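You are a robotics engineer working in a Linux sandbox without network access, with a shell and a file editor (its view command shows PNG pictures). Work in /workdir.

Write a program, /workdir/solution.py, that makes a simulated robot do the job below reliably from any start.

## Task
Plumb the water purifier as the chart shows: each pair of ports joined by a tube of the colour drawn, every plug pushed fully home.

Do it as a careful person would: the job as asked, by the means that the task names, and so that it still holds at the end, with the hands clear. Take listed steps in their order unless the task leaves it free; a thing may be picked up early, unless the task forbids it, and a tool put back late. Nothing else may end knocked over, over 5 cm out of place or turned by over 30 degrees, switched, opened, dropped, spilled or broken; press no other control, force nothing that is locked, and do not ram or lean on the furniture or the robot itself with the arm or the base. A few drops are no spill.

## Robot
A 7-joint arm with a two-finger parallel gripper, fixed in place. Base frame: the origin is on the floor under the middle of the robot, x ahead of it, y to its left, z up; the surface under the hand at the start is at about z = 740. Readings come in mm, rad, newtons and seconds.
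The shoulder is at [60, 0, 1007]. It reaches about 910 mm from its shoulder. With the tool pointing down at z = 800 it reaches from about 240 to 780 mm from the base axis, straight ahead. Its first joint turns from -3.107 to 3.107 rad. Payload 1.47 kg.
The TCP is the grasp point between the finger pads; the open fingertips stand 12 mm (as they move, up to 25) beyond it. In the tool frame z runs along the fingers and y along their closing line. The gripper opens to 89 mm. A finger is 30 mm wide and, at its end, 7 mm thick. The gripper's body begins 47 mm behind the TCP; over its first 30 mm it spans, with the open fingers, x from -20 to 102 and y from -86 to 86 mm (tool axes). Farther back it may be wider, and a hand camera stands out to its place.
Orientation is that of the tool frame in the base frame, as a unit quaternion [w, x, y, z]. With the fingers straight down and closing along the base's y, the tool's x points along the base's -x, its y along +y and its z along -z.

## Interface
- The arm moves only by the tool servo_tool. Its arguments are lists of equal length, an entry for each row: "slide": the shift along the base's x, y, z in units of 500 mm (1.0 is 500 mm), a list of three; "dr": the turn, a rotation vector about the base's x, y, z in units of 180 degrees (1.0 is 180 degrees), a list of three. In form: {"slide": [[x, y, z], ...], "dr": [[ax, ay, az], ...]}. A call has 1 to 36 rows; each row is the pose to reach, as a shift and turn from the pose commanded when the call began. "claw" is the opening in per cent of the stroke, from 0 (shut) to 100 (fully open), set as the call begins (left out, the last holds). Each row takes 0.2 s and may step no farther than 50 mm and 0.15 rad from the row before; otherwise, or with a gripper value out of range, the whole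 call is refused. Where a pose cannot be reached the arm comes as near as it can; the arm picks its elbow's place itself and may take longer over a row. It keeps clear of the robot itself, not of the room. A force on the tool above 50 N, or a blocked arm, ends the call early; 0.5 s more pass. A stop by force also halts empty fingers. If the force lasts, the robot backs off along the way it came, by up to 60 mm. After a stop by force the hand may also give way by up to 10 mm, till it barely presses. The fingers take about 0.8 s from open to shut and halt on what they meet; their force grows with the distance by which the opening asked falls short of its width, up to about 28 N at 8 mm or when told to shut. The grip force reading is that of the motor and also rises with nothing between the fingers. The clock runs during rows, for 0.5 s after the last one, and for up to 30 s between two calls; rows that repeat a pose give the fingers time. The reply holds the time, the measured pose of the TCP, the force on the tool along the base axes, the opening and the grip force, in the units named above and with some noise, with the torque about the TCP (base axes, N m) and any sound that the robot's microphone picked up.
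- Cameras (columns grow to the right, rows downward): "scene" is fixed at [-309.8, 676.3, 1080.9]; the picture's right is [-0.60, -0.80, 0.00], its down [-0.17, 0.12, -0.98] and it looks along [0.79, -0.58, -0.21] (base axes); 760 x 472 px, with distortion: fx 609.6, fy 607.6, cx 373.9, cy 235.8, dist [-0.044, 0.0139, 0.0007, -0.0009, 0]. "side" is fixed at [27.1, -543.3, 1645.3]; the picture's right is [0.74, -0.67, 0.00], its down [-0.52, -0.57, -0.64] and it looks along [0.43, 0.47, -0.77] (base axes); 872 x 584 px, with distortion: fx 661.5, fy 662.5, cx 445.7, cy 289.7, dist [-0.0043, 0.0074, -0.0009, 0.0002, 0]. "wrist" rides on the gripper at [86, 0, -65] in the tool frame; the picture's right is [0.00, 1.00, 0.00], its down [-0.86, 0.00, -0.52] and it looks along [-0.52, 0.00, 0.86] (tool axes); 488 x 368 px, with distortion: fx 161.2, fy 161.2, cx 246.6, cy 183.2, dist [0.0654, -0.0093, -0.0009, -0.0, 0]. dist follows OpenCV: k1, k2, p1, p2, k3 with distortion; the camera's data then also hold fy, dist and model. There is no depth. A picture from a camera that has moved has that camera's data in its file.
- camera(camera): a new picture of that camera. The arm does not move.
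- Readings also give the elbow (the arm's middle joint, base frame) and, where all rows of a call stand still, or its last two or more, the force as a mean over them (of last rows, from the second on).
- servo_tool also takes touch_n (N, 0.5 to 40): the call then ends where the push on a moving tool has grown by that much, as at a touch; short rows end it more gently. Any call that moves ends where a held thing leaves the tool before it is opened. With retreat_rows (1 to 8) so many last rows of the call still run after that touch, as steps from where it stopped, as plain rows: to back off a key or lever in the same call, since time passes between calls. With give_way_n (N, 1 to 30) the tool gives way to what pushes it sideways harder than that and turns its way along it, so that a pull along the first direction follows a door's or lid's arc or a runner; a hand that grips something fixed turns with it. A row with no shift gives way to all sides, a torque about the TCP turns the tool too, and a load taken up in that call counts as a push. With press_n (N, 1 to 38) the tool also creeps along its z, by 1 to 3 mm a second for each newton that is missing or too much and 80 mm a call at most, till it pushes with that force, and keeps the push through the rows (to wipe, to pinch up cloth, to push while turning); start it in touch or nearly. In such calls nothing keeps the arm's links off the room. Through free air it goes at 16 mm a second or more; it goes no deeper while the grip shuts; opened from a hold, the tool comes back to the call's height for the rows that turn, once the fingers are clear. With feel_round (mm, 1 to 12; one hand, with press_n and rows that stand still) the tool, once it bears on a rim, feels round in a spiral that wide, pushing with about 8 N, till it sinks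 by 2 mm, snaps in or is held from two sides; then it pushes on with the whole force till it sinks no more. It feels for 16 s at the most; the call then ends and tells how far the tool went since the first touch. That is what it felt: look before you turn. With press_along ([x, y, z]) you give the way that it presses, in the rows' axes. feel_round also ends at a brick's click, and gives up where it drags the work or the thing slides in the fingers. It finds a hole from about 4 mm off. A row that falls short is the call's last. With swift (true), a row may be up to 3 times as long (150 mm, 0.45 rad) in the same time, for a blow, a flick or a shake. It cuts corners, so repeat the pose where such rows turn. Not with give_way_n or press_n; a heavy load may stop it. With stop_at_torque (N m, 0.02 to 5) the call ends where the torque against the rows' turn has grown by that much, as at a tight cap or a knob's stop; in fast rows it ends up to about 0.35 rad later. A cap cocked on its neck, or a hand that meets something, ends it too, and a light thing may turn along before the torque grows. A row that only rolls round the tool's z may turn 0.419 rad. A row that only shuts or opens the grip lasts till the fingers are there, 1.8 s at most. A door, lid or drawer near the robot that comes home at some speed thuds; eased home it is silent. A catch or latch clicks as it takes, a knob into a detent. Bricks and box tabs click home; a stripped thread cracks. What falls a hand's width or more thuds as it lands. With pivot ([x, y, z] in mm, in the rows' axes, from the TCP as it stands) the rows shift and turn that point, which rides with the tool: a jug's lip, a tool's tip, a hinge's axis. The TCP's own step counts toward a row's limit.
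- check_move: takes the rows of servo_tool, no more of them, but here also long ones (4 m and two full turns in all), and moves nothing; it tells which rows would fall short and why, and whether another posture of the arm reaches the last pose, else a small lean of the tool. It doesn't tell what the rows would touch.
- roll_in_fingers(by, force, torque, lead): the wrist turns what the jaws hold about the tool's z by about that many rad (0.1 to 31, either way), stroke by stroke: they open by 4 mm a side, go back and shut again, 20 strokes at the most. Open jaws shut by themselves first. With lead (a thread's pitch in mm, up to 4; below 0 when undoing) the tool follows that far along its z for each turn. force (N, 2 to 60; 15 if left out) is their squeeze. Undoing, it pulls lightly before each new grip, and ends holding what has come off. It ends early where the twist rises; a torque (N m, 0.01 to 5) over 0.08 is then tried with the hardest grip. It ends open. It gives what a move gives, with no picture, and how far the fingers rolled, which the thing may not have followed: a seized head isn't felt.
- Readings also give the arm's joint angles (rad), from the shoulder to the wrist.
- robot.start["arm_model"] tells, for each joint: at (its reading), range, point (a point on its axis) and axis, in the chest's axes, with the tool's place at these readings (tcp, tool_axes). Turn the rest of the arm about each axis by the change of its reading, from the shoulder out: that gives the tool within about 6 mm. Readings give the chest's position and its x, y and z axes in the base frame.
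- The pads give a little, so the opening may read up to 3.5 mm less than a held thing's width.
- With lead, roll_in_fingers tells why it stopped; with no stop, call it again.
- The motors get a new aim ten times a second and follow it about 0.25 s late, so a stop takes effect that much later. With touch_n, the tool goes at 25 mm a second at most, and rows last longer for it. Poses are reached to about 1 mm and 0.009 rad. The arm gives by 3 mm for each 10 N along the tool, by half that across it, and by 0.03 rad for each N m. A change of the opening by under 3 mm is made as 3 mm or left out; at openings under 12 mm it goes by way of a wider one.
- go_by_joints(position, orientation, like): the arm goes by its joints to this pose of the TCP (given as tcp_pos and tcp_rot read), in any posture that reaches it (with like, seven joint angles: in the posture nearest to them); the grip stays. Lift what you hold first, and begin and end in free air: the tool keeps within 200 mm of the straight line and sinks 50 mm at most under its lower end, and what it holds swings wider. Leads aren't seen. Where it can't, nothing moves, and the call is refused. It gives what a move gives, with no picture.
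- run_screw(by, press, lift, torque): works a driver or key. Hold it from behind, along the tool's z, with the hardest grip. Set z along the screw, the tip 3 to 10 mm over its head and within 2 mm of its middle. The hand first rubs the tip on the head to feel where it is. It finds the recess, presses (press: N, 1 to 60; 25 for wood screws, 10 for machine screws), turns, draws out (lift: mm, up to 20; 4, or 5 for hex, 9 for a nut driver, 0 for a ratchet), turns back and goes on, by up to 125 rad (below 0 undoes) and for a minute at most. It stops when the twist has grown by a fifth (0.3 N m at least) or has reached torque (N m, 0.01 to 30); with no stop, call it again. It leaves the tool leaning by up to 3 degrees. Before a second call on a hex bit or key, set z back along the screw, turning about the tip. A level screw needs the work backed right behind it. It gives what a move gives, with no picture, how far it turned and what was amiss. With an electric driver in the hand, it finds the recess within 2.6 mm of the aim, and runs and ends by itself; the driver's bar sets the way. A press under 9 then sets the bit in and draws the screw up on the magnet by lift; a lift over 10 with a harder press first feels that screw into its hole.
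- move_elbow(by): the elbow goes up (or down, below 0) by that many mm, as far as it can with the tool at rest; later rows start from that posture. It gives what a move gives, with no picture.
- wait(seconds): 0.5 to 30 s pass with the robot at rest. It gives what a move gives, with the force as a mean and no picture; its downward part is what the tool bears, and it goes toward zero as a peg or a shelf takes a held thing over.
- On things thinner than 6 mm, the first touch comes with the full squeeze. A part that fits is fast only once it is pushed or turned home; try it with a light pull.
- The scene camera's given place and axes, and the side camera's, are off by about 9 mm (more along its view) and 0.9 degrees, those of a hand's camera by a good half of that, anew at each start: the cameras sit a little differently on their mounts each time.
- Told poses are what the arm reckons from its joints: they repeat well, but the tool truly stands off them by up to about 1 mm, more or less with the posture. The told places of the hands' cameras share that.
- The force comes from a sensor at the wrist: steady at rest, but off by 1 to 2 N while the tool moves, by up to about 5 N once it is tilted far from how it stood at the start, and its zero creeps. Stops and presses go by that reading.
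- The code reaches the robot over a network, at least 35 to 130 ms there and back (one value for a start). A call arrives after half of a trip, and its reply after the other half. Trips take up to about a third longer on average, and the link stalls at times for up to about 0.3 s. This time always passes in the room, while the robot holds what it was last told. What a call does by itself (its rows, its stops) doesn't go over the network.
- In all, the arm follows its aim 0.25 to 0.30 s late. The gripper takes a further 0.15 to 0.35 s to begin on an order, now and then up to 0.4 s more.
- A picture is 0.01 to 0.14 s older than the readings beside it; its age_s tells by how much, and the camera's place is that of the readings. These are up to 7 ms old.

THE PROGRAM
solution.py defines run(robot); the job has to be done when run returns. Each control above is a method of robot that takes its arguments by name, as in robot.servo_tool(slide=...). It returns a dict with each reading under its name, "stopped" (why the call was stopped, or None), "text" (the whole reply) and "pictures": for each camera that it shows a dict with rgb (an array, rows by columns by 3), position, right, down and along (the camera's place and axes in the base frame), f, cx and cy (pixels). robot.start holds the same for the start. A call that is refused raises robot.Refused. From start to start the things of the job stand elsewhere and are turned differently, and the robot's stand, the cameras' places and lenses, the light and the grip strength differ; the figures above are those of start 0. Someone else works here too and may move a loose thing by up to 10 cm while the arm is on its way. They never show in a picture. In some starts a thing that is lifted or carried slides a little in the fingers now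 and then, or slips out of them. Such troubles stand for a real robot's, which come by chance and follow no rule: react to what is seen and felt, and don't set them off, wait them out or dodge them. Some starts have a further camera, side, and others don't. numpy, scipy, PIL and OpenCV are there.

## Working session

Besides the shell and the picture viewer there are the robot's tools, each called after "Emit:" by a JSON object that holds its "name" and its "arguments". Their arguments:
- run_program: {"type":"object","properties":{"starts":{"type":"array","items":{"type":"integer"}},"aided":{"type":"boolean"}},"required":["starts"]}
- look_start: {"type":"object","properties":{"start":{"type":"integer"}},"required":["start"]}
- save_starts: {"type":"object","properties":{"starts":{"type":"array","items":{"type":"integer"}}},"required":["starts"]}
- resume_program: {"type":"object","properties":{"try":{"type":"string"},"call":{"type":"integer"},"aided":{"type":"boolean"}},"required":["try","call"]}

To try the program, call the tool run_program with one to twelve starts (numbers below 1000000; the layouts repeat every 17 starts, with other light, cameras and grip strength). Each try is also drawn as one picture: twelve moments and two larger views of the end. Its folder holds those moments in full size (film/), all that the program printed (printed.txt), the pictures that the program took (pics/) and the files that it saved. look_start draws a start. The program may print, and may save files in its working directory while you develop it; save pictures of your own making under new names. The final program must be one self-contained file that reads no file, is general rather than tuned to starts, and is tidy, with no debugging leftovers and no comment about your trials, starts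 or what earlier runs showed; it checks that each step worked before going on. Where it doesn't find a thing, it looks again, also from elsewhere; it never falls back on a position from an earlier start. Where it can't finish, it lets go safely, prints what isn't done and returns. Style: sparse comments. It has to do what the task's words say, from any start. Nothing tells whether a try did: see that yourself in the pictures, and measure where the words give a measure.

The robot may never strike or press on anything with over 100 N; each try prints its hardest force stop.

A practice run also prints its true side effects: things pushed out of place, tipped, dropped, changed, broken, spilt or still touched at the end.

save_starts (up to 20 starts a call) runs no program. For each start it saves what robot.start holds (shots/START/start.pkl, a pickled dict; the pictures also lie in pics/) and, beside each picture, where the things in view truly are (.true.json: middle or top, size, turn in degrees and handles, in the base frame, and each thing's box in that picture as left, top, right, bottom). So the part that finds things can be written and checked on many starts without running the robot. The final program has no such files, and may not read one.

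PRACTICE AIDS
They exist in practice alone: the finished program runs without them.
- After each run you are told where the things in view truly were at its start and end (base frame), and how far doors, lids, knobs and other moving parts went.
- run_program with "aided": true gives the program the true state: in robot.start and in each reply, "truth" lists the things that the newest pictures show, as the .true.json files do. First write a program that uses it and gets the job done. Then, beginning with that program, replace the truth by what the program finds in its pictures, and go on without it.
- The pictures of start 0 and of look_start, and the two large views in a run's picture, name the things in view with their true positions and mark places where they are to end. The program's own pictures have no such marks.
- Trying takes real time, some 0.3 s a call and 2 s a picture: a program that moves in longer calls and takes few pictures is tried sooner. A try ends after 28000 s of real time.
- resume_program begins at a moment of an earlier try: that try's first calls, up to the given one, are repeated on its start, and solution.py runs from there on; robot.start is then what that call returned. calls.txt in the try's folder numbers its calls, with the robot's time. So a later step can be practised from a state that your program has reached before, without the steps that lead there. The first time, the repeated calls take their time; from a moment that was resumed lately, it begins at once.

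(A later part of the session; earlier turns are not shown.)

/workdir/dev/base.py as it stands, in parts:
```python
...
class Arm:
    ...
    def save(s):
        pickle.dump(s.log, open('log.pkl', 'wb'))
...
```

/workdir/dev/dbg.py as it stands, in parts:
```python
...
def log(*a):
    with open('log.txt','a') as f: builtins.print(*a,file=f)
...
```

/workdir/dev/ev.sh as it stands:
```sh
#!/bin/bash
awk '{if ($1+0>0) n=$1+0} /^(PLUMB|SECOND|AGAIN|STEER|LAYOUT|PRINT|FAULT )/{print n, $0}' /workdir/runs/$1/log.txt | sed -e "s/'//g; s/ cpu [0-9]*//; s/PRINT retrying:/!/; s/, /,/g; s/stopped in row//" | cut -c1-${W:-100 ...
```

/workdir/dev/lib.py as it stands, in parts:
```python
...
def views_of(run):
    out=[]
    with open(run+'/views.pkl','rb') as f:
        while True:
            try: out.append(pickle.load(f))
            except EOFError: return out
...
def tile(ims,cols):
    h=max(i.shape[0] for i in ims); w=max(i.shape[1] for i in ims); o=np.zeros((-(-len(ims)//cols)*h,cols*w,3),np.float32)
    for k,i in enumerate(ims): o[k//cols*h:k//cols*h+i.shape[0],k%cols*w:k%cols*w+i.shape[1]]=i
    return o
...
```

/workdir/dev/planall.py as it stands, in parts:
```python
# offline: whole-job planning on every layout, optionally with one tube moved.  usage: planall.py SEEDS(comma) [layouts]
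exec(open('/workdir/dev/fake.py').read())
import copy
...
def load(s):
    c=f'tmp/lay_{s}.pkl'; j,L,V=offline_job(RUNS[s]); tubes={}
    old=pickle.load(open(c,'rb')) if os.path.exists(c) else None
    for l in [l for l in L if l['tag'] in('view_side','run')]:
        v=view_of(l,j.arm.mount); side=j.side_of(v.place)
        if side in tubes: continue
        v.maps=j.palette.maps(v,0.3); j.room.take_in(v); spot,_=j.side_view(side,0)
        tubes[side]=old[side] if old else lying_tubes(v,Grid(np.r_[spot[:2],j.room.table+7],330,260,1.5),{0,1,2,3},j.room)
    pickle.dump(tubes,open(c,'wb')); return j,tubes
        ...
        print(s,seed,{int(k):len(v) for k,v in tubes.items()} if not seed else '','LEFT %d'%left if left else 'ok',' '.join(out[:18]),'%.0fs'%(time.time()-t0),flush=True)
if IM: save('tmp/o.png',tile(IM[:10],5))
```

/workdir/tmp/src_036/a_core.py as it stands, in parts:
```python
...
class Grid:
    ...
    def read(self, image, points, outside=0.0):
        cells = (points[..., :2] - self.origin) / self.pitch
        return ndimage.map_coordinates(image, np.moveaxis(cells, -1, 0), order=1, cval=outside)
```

Emit:
{"name": "run_program", "arguments": {"starts": [0,2,3,4,5,7,8,11,13,15], "aided": true}}

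```text
start 0: the program ran to its end; ended at 705 s after 463 calls; force stops 1, the hardest at 50 N; side effects: none; picture: runs/037_start0/film.png
truly, at the start (base frame, mm): red tube middle [455.0, 270.0, 745.0]; red tube plug middle [331.0, 270.0, 747.0], turned -90.0 degrees; red tube plug middle [579.0, 270.0, 747.0], turned -90.0 degrees; white tube middle [443.0, -273.0, 749.0]; white tube plug middle [320.0, -291.0, 747.0], turned 99.0 degrees; white tube plug middle [564.0, -245.0, 747.0], turned 85.0 degrees; white tube middle [524.0, 342.0, 745.0]; white tube plug middle [401.0, 321.0, 747.0], turned -81.0 degrees; white tube plug middle [647.0, 364.0, 747.0], turned -80.0 degrees; white tube middle [409.0, 348.0, 747.0]; white tube plug middle [288.0, 317.0, 747.0], turned -76.0 degrees; white tube plug middle [529.0, 381.0, 747.0], turned -74.0 degrees; blue tube middle [449.0, -329.0, 745.0]; blue tube plug middle [324.0, -334.0, 747.0], turned -88.0 degrees; blue tube plug middle [573.0, -325.0, 747.0], turned -88.0 degrees; blue tube middle [478.0, 371.0, 746.0]
truly, at the end (base frame, mm): red tube middle [452.0, 317.0, 745.0]; red tube plug middle [329.0, 299.0, 747.0], turned -81.0 degrees; red tube plug middle [575.0, 333.0, 747.0], turned -83.0 degrees; white tube middle [443.0, -273.0, 749.0]; white tube plug middle [320.0, -291.0, 747.0], turned 99.0 degrees; white tube plug middle [564.0, -245.0, 747.0], turned 85.0 degrees; white tube middle [524.0, 342.0, 745.0]; white tube plug middle [401.0, 322.0, 747.0], turned -81.0 degrees; white tube plug middle [647.0, 364.0, 747.0], turned -80.0 degrees; white tube middle [487.0, 169.0, 879.0]; white tube plug middle [497.0, 202.0, 812.0], turned 155.0 degrees; white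 tube plug middle [478.0, 134.0, 812.0], turned -178.0 degrees; blue tube middle [449.0, -329.0, 745.0]; blue tube plug middle [324.0, -334.0, 747.0], turned -88.0 degrees; blue tube plug middle [573.0, -325.0, 747.0], turned -88.0 degrees; blue tube middle [404.0, 430.0, 745.0]
retrying: dropped
retrying: the fingers met something on the way down
retrying: the fingers met something on the way down
retrying: the fingers met something on the way down
retrying: the fingers met something on the way down
retrying: the plug did not go in
not done: the blue tube from TASTE OUT to FAUCET

start 2: the program ran to its end; ended at 338 s after 216 calls; force stops 1, the hardest at 50 N; side effects: none; picture: runs/037_start2/film.png
truly, at the start (base frame, mm): red tube middle [404.0, 420.0, 745.0]; red tube plug middle [280.0, 416.0, 747.0], turned -89.0 degrees; red tube plug middle [529.0, 423.0, 747.0], turned -89.0 degrees; white tube middle [411.0, -129.0, 745.0]; white tube plug middle [287.0, -123.0, 747.0], turned -93.0 degrees; white tube plug middle [536.0, -136.0, 747.0], turned -93.0 degrees; white tube middle [415.0, 472.0, 745.0]; white tube plug middle [291.0, 466.0, 747.0], turned -87.0 degrees; white tube plug middle [540.0, 477.0, 747.0], turned -87.0 degrees; white tube middle [483.0, 564.0, 748.0]; white tube plug middle [370.0, 616.0, 747.0], turned -117.0 degrees; white tube plug middle [598.0, 515.0, 747.0], turned -112.0 degrees; blue tube middle [444.0, -168.0, 745.0]; blue tube plug middle [319.0, -165.0, 747.0], turned -91.0 degrees; blue tube plug middle [568.0, -172.0, 747.0], turned -92.0 degrees; blue tube middle [430.0, 568.0, 745.0]
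truly, at the end (base frame, mm): red tube middle [404.0, 420.0, 745.0]; red tube plug middle [280.0, 416.0, 747.0], turned -89.0 degrees; red tube plug middle [529.0, 423.0, 747.0], turned -89.0 degrees; white tube middle [316.0, 2.0, 878.0]; white tube plug middle [351.0, 12.0, 812.0], turned 152.0 degrees; white tube plug middle [281.0, 6.0, 812.0], turned 45.0 degrees; white tube middle [415.0, 472.0, 745.0]; white tube plug middle [291.0, 466.0, 747.0], turned -87.0 degrees; white tube plug middle [540.0, 477.0, 747.0], turned -87.0 degrees; white tube middle [483.0, 564.0, 748.0]; white tube plug middle [370.0, 616.0, 747.0], turned -117.0 degrees; white tube plug middle [598.0, 515.0, 747.0], turned -112.0 degrees; blue tube middle [444.0, -170.0, 745.0]; blue tube plug middle [320.0, -166.0, 747.0], turned -93.0 degrees; blue tube plug middle [568.0, -172.0, 747.0], turned -90.0 degrees; blue tube middle [430.0, 568.0, 745.0]
retrying: dropped

start 3: the program ran to its end; ended at 432 s after 281 calls; force stops 0; side effects: none; picture: runs/037_start3/film.png
truly, at the start (base frame, mm): red tube middle [481.0, 220.0, 745.0]; red tube plug middle [357.0, 228.0, 747.0], turned -94.0 degrees; red tube plug middle [605.0, 211.0, 747.0], turned -94.0 degrees; white tube middle [544.0, -325.0, 745.0]; white tube plug middle [420.0, -336.0, 747.0], turned -85.0 degrees; white tube plug middle [668.0, -314.0, 747.0], turned -85.0 degrees; white tube middle [562.0, 229.0, 745.0]; white tube plug middle [438.0, 242.0, 747.0], turned -96.0 degrees; white tube plug middle [686.0, 216.0, 747.0], turned -96.0 degrees; white tube middle [485.0, 365.0, 747.0]; white tube plug middle [370.0, 319.0, 747.0], turned -68.0 degrees; white tube plug middle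 [598.0, 419.0, 747.0], turned -58.0 degrees; blue tube middle [618.0, -358.0, 745.0]; blue tube plug middle [494.0, -358.0, 747.0], turned -90.0 degrees; blue tube plug middle [743.0, -358.0, 747.0], turned -90.0 degrees; blue tube middle [592.0, 397.0, 745.0]
truly, at the end (base frame, mm): red tube middle [409.0, 105.0, 879.0]; red tube plug middle [419.0, 72.0, 812.0], turned 137.0 degrees; red tube plug middle [403.0, 140.0, 812.0], turned -108.0 degrees; white tube middle [544.0, -325.0, 745.0]; white tube plug middle [420.0, -336.0, 747.0], turned -85.0 degrees; white tube plug middle [668.0, -314.0, 747.0], turned -85.0 degrees; white tube middle [480.0, 110.0, 879.0]; white tube plug middle [469.0, 143.0, 812.0], turned -149.0 degrees; white tube plug middle [489.0, 75.0, 812.0], turned -173.0 degrees; white tube middle [482.0, 378.0, 749.0]; white tube plug middle [362.0, 343.0, 747.0], turned 105.0 degrees; white tube plug middle [602.0, 410.0, 747.0], turned 110.0 degrees; blue tube middle [618.0, -358.0, 745.0]; blue tube plug middle [494.0, -358.0, 747.0], turned -90.0 degrees; blue tube plug middle [743.0, -358.0, 747.0], turned -90.0 degrees; blue tube middle [593.0, 397.0, 745.0]
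retrying: the fingers met something on the way down
retrying: a move ended early: stopped in row 6: the held thing left the tool; the commanded pose is now the measured one
retrying: dropped
retrying: a move ended early: stopped in row 18: the force on the tool changed by as much as was asked; the commanded pose now lies on the row's line, as far along as the tool got

start 4: the program ran to its end; ended at 294 s after 183 calls; force stops 0; side effects: none; picture: runs/037_start4/film.png
truly, at the start (base frame, mm): red tube middle [533.0, 273.0, 745.0]; red tube plug middle [409.0, 280.0, 747.0], turned -93.0 degrees; red tube plug middle [657.0, 267.0, 747.0], turned -93.0 degrees; white tube middle [501.0, -278.0, 745.0]; white tube plug middle [376.0, -282.0, 747.0], turned -88.0 degrees; white tube plug middle [625.0, -275.0, 747.0], turned -88.0 degrees; white tube middle [465.0, 297.0, 745.0]; white tube plug middle [341.0, 301.0, 747.0], turned -92.0 degrees; white tube plug middle [590.0, 294.0, 747.0], turned -92.0 degrees; white tube middle [584.0, 331.0, 745.0]; white tube plug middle [459.0, 332.0, 747.0], turned -91.0 degrees; white tube plug middle [708.0, 329.0, 747.0], turned -91.0 degrees; blue tube middle [585.0, -369.0, 745.0]; blue tube plug middle [472.0, -421.0, 747.0], turned -65.0 degrees; blue tube plug middle [700.0, -321.0, 747.0], turned -68.0 degrees; blue tube middle [616.0, 414.0, 745.0]
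truly, at the end (base frame, mm): red tube middle [533.0, 273.0, 745.0]; red tube plug middle [409.0, 280.0, 747.0], turned -93.0 degrees; red tube plug middle [657.0, 267.0, 747.0], turned -93.0 degrees; white tube middle [501.0, -278.0, 745.0]; white tube plug middle [376.0, -282.0, 747.0], turned -88.0 degrees; white tube plug middle [625.0, -275.0, 747.0], turned -88.0 degrees; white tube middle [465.0, 297.0, 745.0]; white tube plug middle [341.0, 301.0, 747.0], turned -92.0 degrees; white tube plug middle [590.0, 294.0, 747.0], turned -92.0 degrees; white tube middle [584.0, 331.0, 745.0]; white tube plug middle [459.0, 332.0, 747.0], turned -91.0 degrees; white tube plug middle [708.0, 329.0, 747.0], turned -91.0 degrees; blue tube middle [585.0, -368.0, 745.0]; blue tube plug middle [472.0, -420.0, 747.0], turned -65.0 degrees; blue tube plug middle [700.0, -320.0, 747.0], turned -67.0 degrees; blue tube middle [616.0, 414.0, 745.0]
retrying: dropped
retrying: a move ended early: stopped in row 4: the held thing left the tool; the commanded pose is now the measured one

start 5: the program ran to its end; ended at 296 s after 174 calls; force stops 1, the hardest at 50 N; side effects: none; picture: runs/037_start5/film.png
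truly, at the start (base frame, mm): red tube middle [512.0, 369.0, 745.0]; red tube plug middle [388.0, 378.0, 747.0], turned -94.0 degrees; red tube plug middle [636.0, 360.0, 747.0], turned -94.0 degrees; white tube middle [586.0, -170.0, 745.0]; white tube plug middle [462.0, -177.0, 747.0], turned -87.0 degrees; white tube plug middle [711.0, -163.0, 747.0], turned -87.0 degrees; white tube middle [517.0, 414.0, 745.0]; white tube plug middle [392.0, 410.0, 747.0], turned -88.0 degrees; white tube plug middle [641.0, 417.0, 747.0], turned -88.0 degrees; white tube middle [569.0, 461.0, 745.0]; white tube plug middle [444.0, 457.0, 747.0], turned -89.0 degrees; white tube plug middle [693.0, 463.0, 747.0], turned -89.0 degrees; blue tube middle [526.0, -209.0, 745.0]; blue tube plug middle [402.0, -216.0, 747.0], turned -87.0 degrees; blue tube plug middle [650.0, -201.0, 747.0], turned -87.0 degrees; blue tube middle [585.0, 509.0, 745.0]
truly, at the end (base frame, mm): red tube middle [512.0, 369.0, 745.0]; red tube plug middle [388.0, 378.0, 747.0], turned -94.0 degrees; red tube plug middle [636.0, 360.0, 747.0], turned -94.0 degrees; white tube middle [406.0, -38.0, 879.0]; white tube plug middle [442.0, -35.0, 812.0], turned -4.0 degrees; white tube plug middle [372.0, -34.0, 812.0], turned 172.0 degrees; white tube middle [517.0, 414.0, 745.0]; white tube plug middle [392.0, 410.0, 747.0], turned -88.0 degrees; white tube plug middle [641.0, 417.0, 747.0], turned -88.0 degrees; white tube middle [569.0, 461.0, 745.0]; white tube plug middle [444.0, 457.0, 747.0], turned -89.0 degrees; white tube plug middle [693.0, 463.0, 747.0], turned -89.0 degrees; blue tube middle [526.0, -204.0, 745.0]; blue tube plug middle [402.0, -199.0, 747.0], turned -93.0 degrees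; blue tube plug middle [650.0, -205.0, 747.0], turned -90.0 degrees; blue tube middle [585.0, 509.0, 745.0]
retrying: dropped
retrying: the fingers met something on the way down

start 7: the program ran to its end; ended at 345 s after 225 calls; force stops 2, the hardest at 50 N; side effects: none; picture: runs/037_start7/film.png
truly, at the start (base frame, mm): red tube middle [484.0, 266.0, 745.0]; red tube plug middle [359.0, 259.0, 747.0], turned -87.0 degrees; red tube plug middle [608.0, 272.0, 747.0], turned -87.0 degrees; white tube middle [552.0, -275.0, 745.0]; white tube plug middle [428.0, -286.0, 747.0], turned -85.0 degrees; white tube plug middle [676.0, -264.0, 747.0], turned -85.0 degrees; white tube middle [435.0, 315.0, 745.0]; white tube plug middle [310.0, 314.0, 747.0], turned -90.0 degrees; white tube plug middle [559.0, 316.0, 747.0], turned -90.0 degrees; white tube middle [553.0, 382.0, 745.0]; white tube plug middle [429.0, 374.0, 747.0], turned -86.0 degrees; white tube plug middle [677.0, 389.0, 747.0], turned -86.0 degrees; blue tube middle [443.0, -313.0, 745.0]; blue tube plug middle [320.0, -325.0, 747.0], turned -84.0 degrees; blue tube plug middle [567.0, -301.0, 747.0], turned -85.0 degrees; blue tube middle [433.0, 417.0, 745.0]
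truly, at the end (base frame, mm): red tube middle [484.0, 266.0, 745.0]; red tube plug middle [359.0, 259.0, 747.0], turned -87.0 degrees; red tube plug middle [608.0, 272.0, 747.0], turned -87.0 degrees; white tube middle [552.0, -275.0, 745.0]; white tube plug middle [428.0, -286.0, 747.0], turned -85.0 degrees; white tube plug middle [676.0, -264.0, 747.0], turned -85.0 degrees; white tube middle [435.0, 315.0, 745.0]; white tube plug middle [310.0, 314.0, 747.0], turned -90.0 degrees; white tube plug middle [559.0, 316.0, 747.0], turned -90.0 degrees; white tube middle [553.0, 382.0, 745.0]; white tube plug middle [429.0, 374.0, 747.0], turned -86.0 degrees; white tube plug middle [677.0, 389.0, 747.0], turned -86.0 degrees; blue tube middle [443.0, -313.0, 745.0]; blue tube plug middle [320.0, -325.0, 747.0], turned -84.0 degrees; blue tube plug middle [567.0, -301.0, 747.0], turned -84.0 degrees; blue tube middle [433.0, 417.0, 745.0]
retrying: dropped

start 8: the program ran to its end; ended at 338 s after 211 calls; force stops 0; side effects: none; picture: runs/037_start8/film.png
truly, at the start (base frame, mm): red tube middle [518.0, 310.0, 745.0]; red tube plug middle [394.0, 320.0, 747.0], turned -95.0 degrees; red tube plug middle [642.0, 299.0, 747.0], turned -95.0 degrees; white tube middle [563.0, -227.0, 745.0]; white tube plug middle [439.0, -217.0, 747.0], turned -95.0 degrees; white tube plug middle [687.0, -237.0, 747.0], turned -95.0 degrees; white tube middle [584.0, 380.0, 745.0]; white tube plug middle [462.0, 355.0, 747.0], turned -78.0 degrees; white tube plug middle [706.0, 405.0, 747.0], turned -78.0 degrees; white tube middle [482.0, 399.0, 745.0]; white tube plug middle [360.0, 378.0, 747.0], turned -80.0 degrees; white tube plug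 middle [605.0, 420.0, 747.0], turned -80.0 degrees; blue tube middle [506.0, -273.0, 745.0]; blue tube plug middle [382.0, -262.0, 747.0], turned -95.0 degrees; blue tube plug middle [630.0, -284.0, 747.0], turned -95.0 degrees; blue tube middle [515.0, 511.0, 745.0]
truly, at the end (base frame, mm): red tube middle [518.0, 310.0, 745.0]; red tube plug middle [394.0, 320.0, 747.0], turned -95.0 degrees; red tube plug middle [642.0, 299.0, 747.0], turned -95.0 degrees; white tube middle [426.0, -89.0, 878.0]; white tube plug middle [391.0, -81.0, 812.0], turned -156.0 degrees; white tube plug middle [461.0, -79.0, 812.0], turned -17.0 degrees; white tube middle [584.0, 380.0, 745.0]; white tube plug middle [462.0, 355.0, 747.0], turned -78.0 degrees; white tube plug middle [706.0, 405.0, 747.0], turned -78.0 degrees; white tube middle [482.0, 399.0, 745.0]; white tube plug middle [360.0, 378.0, 747.0], turned -80.0 degrees; white tube plug middle [605.0, 420.0, 747.0], turned -80.0 degrees; blue tube middle [513.0, -290.0, 745.0]; blue tube plug middle [389.0, -299.0, 747.0], turned -87.0 degrees; blue tube plug middle [638.0, -286.0, 747.0], turned -87.0 degrees; blue tube middle [515.0, 511.0, 745.0]
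retrying: dropped

start 11: the program ran to its end; ended at 311 s after 191 calls; force stops 0; side effects: none; picture: runs/037_start11/film.png
truly, at the start (base frame, mm): red tube middle [502.0, 358.0, 745.0]; red tube plug middle [377.0, 352.0, 747.0], turned -87.0 degrees; red tube plug middle [626.0, 364.0, 747.0], turned -87.0 degrees; white tube middle [517.0, -191.0, 745.0]; white tube plug middle [394.0, -173.0, 747.0], turned -98.0 degrees; white tube plug middle [640.0, -210.0, 747.0], turned -99.0 degrees; white tube middle [553.0, 417.0, 745.0]; white tube plug middle [431.0, 392.0, 747.0], turned -78.0 degrees; white tube plug middle [675.0, 443.0, 747.0], turned -78.0 degrees; white tube middle [525.0, 474.0, 745.0]; white tube plug middle [401.0, 471.0, 747.0], turned -89.0 degrees; white tube plug middle [650.0, 476.0, 747.0], turned -89.0 degrees; blue tube middle [444.0, -201.0, 745.0]; blue tube plug middle [322.0, -175.0, 747.0], turned -102.0 degrees; blue tube plug middle [566.0, -228.0, 747.0], turned -102.0 degrees; blue tube middle [440.0, 525.0, 745.0]
truly, at the end (base frame, mm): red tube middle [502.0, 358.0, 745.0]; red tube plug middle [377.0, 352.0, 747.0], turned -87.0 degrees; red tube plug middle [626.0, 364.0, 747.0], turned -87.0 degrees; white tube middle [517.0, -198.0, 745.0]; white tube plug middle [394.0, -180.0, 747.0], turned -101.0 degrees; white tube plug middle [640.0, -214.0, 747.0], turned -95.0 degrees; white tube middle [553.0, 417.0, 745.0]; white tube plug middle [431.0, 392.0, 747.0], turned -78.0 degrees; white tube plug middle [675.0, 443.0, 747.0], turned -78.0 degrees; white tube middle [525.0, 474.0, 745.0]; white tube plug middle [401.0, 471.0, 747.0], turned -89.0 degrees; white tube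 plug middle [650.0, 476.0, 747.0], turned -89.0 degrees; blue tube middle [444.0, -201.0, 745.0]; blue tube plug middle [322.0, -175.0, 747.0], turned -102.0 degrees; blue tube plug middle [566.0, -228.0, 747.0], turned -102.0 degrees; blue tube middle [440.0, 525.0, 745.0]
retrying: dropped

start 13: the program ran to its end; ended at 289 s after 177 calls; force stops 0; side effects: purifier plug flow in on the floor; picture: runs/037_start13/film.png
truly, at the start (base frame, mm): red tube middle [459.0, 279.0, 745.0]; red tube plug middle [334.0, 281.0, 747.0], turned -91.0 degrees; red tube plug middle [583.0, 277.0, 747.0], turned -91.0 degrees; white tube middle [437.0, -279.0, 745.0]; white tube plug middle [313.0, -287.0, 747.0], turned -87.0 degrees; white tube plug middle [561.0, -272.0, 747.0], turned -87.0 degrees; white tube middle [351.0, 301.0, 745.0]; white tube plug middle [231.0, 271.0, 747.0], turned -76.0 degrees; white tube plug middle [472.0, 332.0, 747.0], turned -76.0 degrees; white tube middle [475.0, 389.0, 745.0]; white tube plug middle [351.0, 390.0, 747.0], turned -91.0 degrees; white tube plug middle [600.0, 393.0, 747.0], turned -87.0 degrees; blue tube middle [480.0, -335.0, 745.0]; blue tube plug middle [356.0, -350.0, 747.0], turned -81.0 degrees; blue tube plug middle [604.0, -330.0, 747.0], turned -90.0 degrees; blue tube middle [508.0, 422.0, 745.0]
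truly, at the end (base frame, mm): red tube middle [459.0, 279.0, 745.0]; red tube plug middle [334.0, 281.0, 747.0], turned -91.0 degrees; red tube plug middle [583.0, 277.0, 747.0], turned -91.0 degrees; white tube middle [437.0, -279.0, 745.0]; white tube plug middle [313.0, -287.0, 747.0], turned -87.0 degrees; white tube plug middle [561.0, -272.0, 747.0], turned -87.0 degrees; white tube middle [351.0, 301.0, 745.0]; white tube plug middle [231.0, 271.0, 747.0], turned -76.0 degrees; white tube plug middle [472.0, 332.0, 747.0], turned -76.0 degrees; white tube middle [475.0, 389.0, 745.0]; white tube plug middle [351.0, 390.0, 747.0], turned -91.0 degrees; white tube plug middle [600.0, 393.0, 747.0], turned -87.0 degrees; blue tube middle [480.0, -335.0, 745.0]; blue tube plug middle [356.0, -350.0, 747.0], turned -81.0 degrees; blue tube plug middle [604.0, -330.0, 747.0], turned -90.0 degrees; blue tube middle [508.0, 422.0, 745.0]
retrying: dropped
not done: the black tube from DRAIN to RESTRICTOR OUT

start 15: the program ran to its end; ended at 369 s after 243 calls; force stops 1, the hardest at 50 N; side effects: none; picture: runs/037_start15/film.png
truly, at the start (base frame, mm): red tube middle [525.0, 320.0, 745.0]; red tube plug middle [401.0, 330.0, 747.0], turned -95.0 degrees; red tube plug middle [649.0, 309.0, 747.0], turned -95.0 degrees; white tube middle [469.0, -226.0, 745.0]; white tube plug middle [345.0, -222.0, 747.0], turned -92.0 degrees; white tube plug middle [594.0, -230.0, 747.0], turned -92.0 degrees; white tube middle [455.0, 347.0, 745.0]; white tube plug middle [331.0, 353.0, 747.0], turned -93.0 degrees; white tube plug middle [580.0, 341.0, 747.0], turned -93.0 degrees; white tube middle [598.0, 371.0, 745.0]; white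 tube plug middle [475.0, 386.0, 747.0], turned -97.0 degrees; white tube plug middle [722.0, 356.0, 747.0], turned -97.0 degrees; blue tube middle [641.0, -287.0, 745.0]; blue tube plug middle [518.0, -265.0, 747.0], turned -100.0 degrees; blue tube plug middle [763.0, -308.0, 747.0], turned -100.0 degrees; blue tube middle [529.0, 472.0, 745.0]
truly, at the end (base frame, mm): red tube middle [525.0, 320.0, 745.0]; red tube plug middle [401.0, 330.0, 747.0], turned -95.0 degrees; red tube plug middle [649.0, 309.0, 747.0], turned -95.0 degrees; white tube middle [395.0, -91.0, 879.0]; white tube plug middle [361.0, -85.0, 812.0], turned -70.0 degrees; white tube plug middle [431.0, -88.0, 812.0], turned -121.0 degrees; white tube middle [455.0, 347.0, 745.0]; white tube plug middle [331.0, 353.0, 747.0], turned -93.0 degrees; white tube plug middle [580.0, 341.0, 747.0], turned -93.0 degrees; white tube middle [598.0, 371.0, 745.0]; white tube plug middle [475.0, 386.0, 747.0], turned -97.0 degrees; white tube plug middle [722.0, 356.0, 747.0], turned -97.0 degrees; blue tube middle [641.0, -287.0, 745.0]; blue tube plug middle [518.0, -265.0, 747.0], turned -100.0 degrees; blue tube plug middle [763.0, -308.0, 747.0], turned -100.0 degrees; blue tube middle [529.0, 472.0, 745.0]
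retrying: a move ended early: stopped in row 5: the held thing left the tool; the commanded pose is now the measured one
retrying: dropped
```

```bash
cd /workdir && for s in 0 3 5 13; do echo "== $s"; W=110 dev/ev.sh 037_start$s | grep -v SECOND | tail -n +2; done; cat > tmp/v12.py <<'E'
exec(open('/workdir/dev/fake.py').read())
import re
ims=[]
for s in (0,2,3,5,7,8,13,15):
    r=f'runs/037_start{s}'; L=views_of(r); log=open(r+'/log.txt').read()
    n0=int(re.findall(r"\n(\d+) [^\n]*\nFAULT",log)[0])
    l=[l for l in L if l['n']>n0 and l['tag']=='view_side'][0]
    im=np.array(l['pic']['rgb'][20:290,60:430],np.float32); im=cv2.resize(im,None,fx=1.3,fy=1.3,interpolation=cv2.INTER_CUBIC); cv2.putText(im,'%d: %d'%(s,l['n']),(5,15),0,.5,(255,0,0)); ims.append(im)
save('tmp/o.png',tile(ims,4))
E
python tmp/v12.py
```

```text
== 0
73 PLUMB (blue,TASTE OUT,FAUCET) cost 0 at [581. 320. 747.] grip -27 heading -91
80 FAULT drop at row 19 of 26 [ 536.  154. 1001.] -91
82 ! dropped
93 LAYOUT blue False True [[542.0,406.0],[504.0,176.0]]
103 PLUMB (blue,TASTE OUT,FAUCET) cost 0 at [545. 308. 747.] grip -66 heading -91
108 ! the fingers met something on the way down
120 PLUMB (blue,TASTE OUT,FAUCET) cost 25 at [545. 308. 747.] grip -67 heading -91
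125 ! the fingers met something on the way down
137 LAYOUT blue True False [[547.0,310.0],[457.0,526.0]]
141 ! the fingers met something on the way down
152 PLUMB (blue,TASTE OUT,FAUCET) cost 51 at [546. 306. 747.] grip -67 heading -91
157 ! the fingers met something on the way down
168 PLUMB (blue,TASTE OUT,FAUCET) cost 51 at [454. 522. 747.] grip 93 heading -76
455 ! the plug did not go in
463 PRINT not done: the blue tube from TASTE OUT to FAUCET
== 3
26 ! the fingers met something on the way down
38 PLUMB (white,CARBON OUT,PUMP IN) cost 8 at [681. 217. 746.] grip -27 heading -88
127 LAYOUT red True False [[600.0,212.0],[366.0,229.0]]
133 ! a move ended early:  6: the held thing left the tool; the commanded pose is now the measured one
144 LAYOUT red True False [[351.0,228.0],[584.0,213.0]]
155 PLUMB (red,SEDIMENT IN,SUPPLY) cost 0 at [533. 348. 746.] grip 37 heading -88
162 FAULT drop at row 20 of 29 [ 459.  142. 1000.] -68
164 ! dropped
175 LAYOUT red False True [[353.0,383.0],[416.0,158.0]]
181 ! a move ended early:  18: the force on the tool changed by as much as was asked; the commanded pose now l
192 PLUMB (red,SEDIMENT IN,SUPPLY) cost 0 at [352. 301. 746.] grip -95 heading -88
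== 5
75 PLUMB (white,SEDIMENT OUT,CARBON IN) cost 8 at [ 705. -163.  748.] grip 22 heading 89
82 FAULT drop at row 20 of 27 [ 406.  -43. 1001.] 89
84 ! dropped
94 LAYOUT white False True [[414.0,-283.0],[387.0,-57.0]]
98 ! the fingers met something on the way down
109 LAYOUT white False True [[414.0,-279.0],[358.0,-53.0]]
119 PLUMB (white,SEDIMENT OUT,CARBON IN) cost 8 at [ 412. -259.  748.] grip 99 heading 89
== 13
110 PLUMB (black,DRAIN,RESTRICTOR OUT) cost 6 at [ 477. -420.  747.] grip -9 heading 78
117 FAULT drop at row 25 of 26 [ 281. -190.  860.] 78
119 ! dropped
177 PRINT not done: the black tube from DRAIN to RESTRICTOR OUT
```

View /workdir/tmp/o.png

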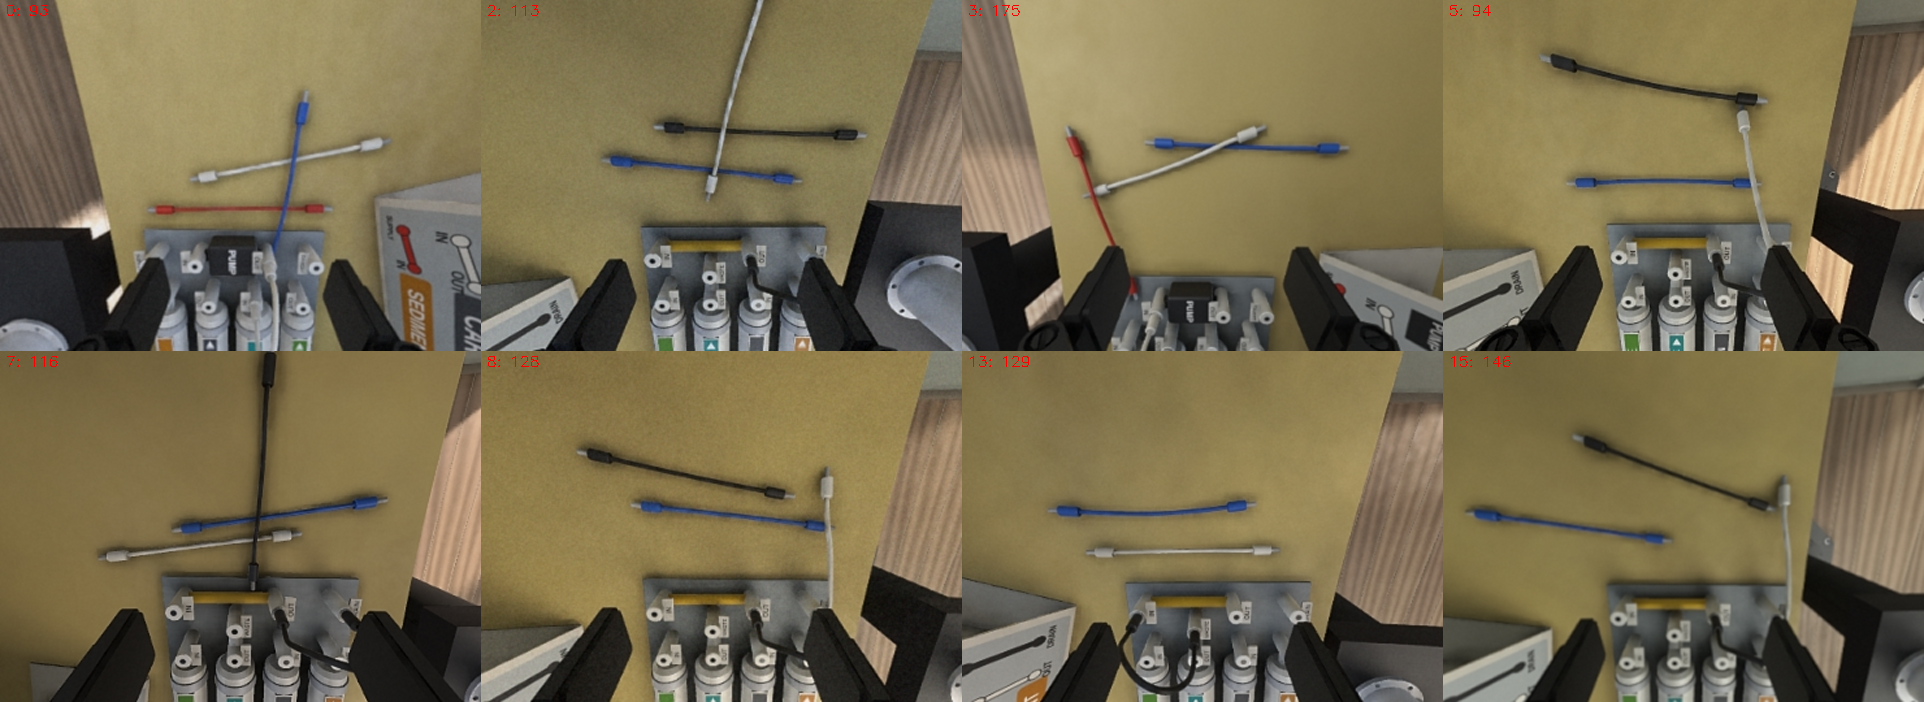

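```bash
cd /workdir && ls && wc -l src/*.py && cat dev/build.sh
```

```text
__pycache__
dev
pics
runs
shots
solution.py
src
start0
tmp
  254 src/a_core.py
  144 src/b_ports.py
  288 src/c_tubes.py
  191 src/d_room.py
  739 src/e_job.py
 1616 total
#!/bin/bash
# usage: dev/build.sh LIMIT  (dev build)   |  dev/build.sh final
cd /workdir
if [ "$1" = final ]; then cat src/*.py > solution.py; else (cat src/*.py dev/dbg.py; echo "LIMIT=${1:-8}"; cat ${2:-dev/wrap.py}) > solution.py; fi
python -m py_compile solution.py && echo built
```

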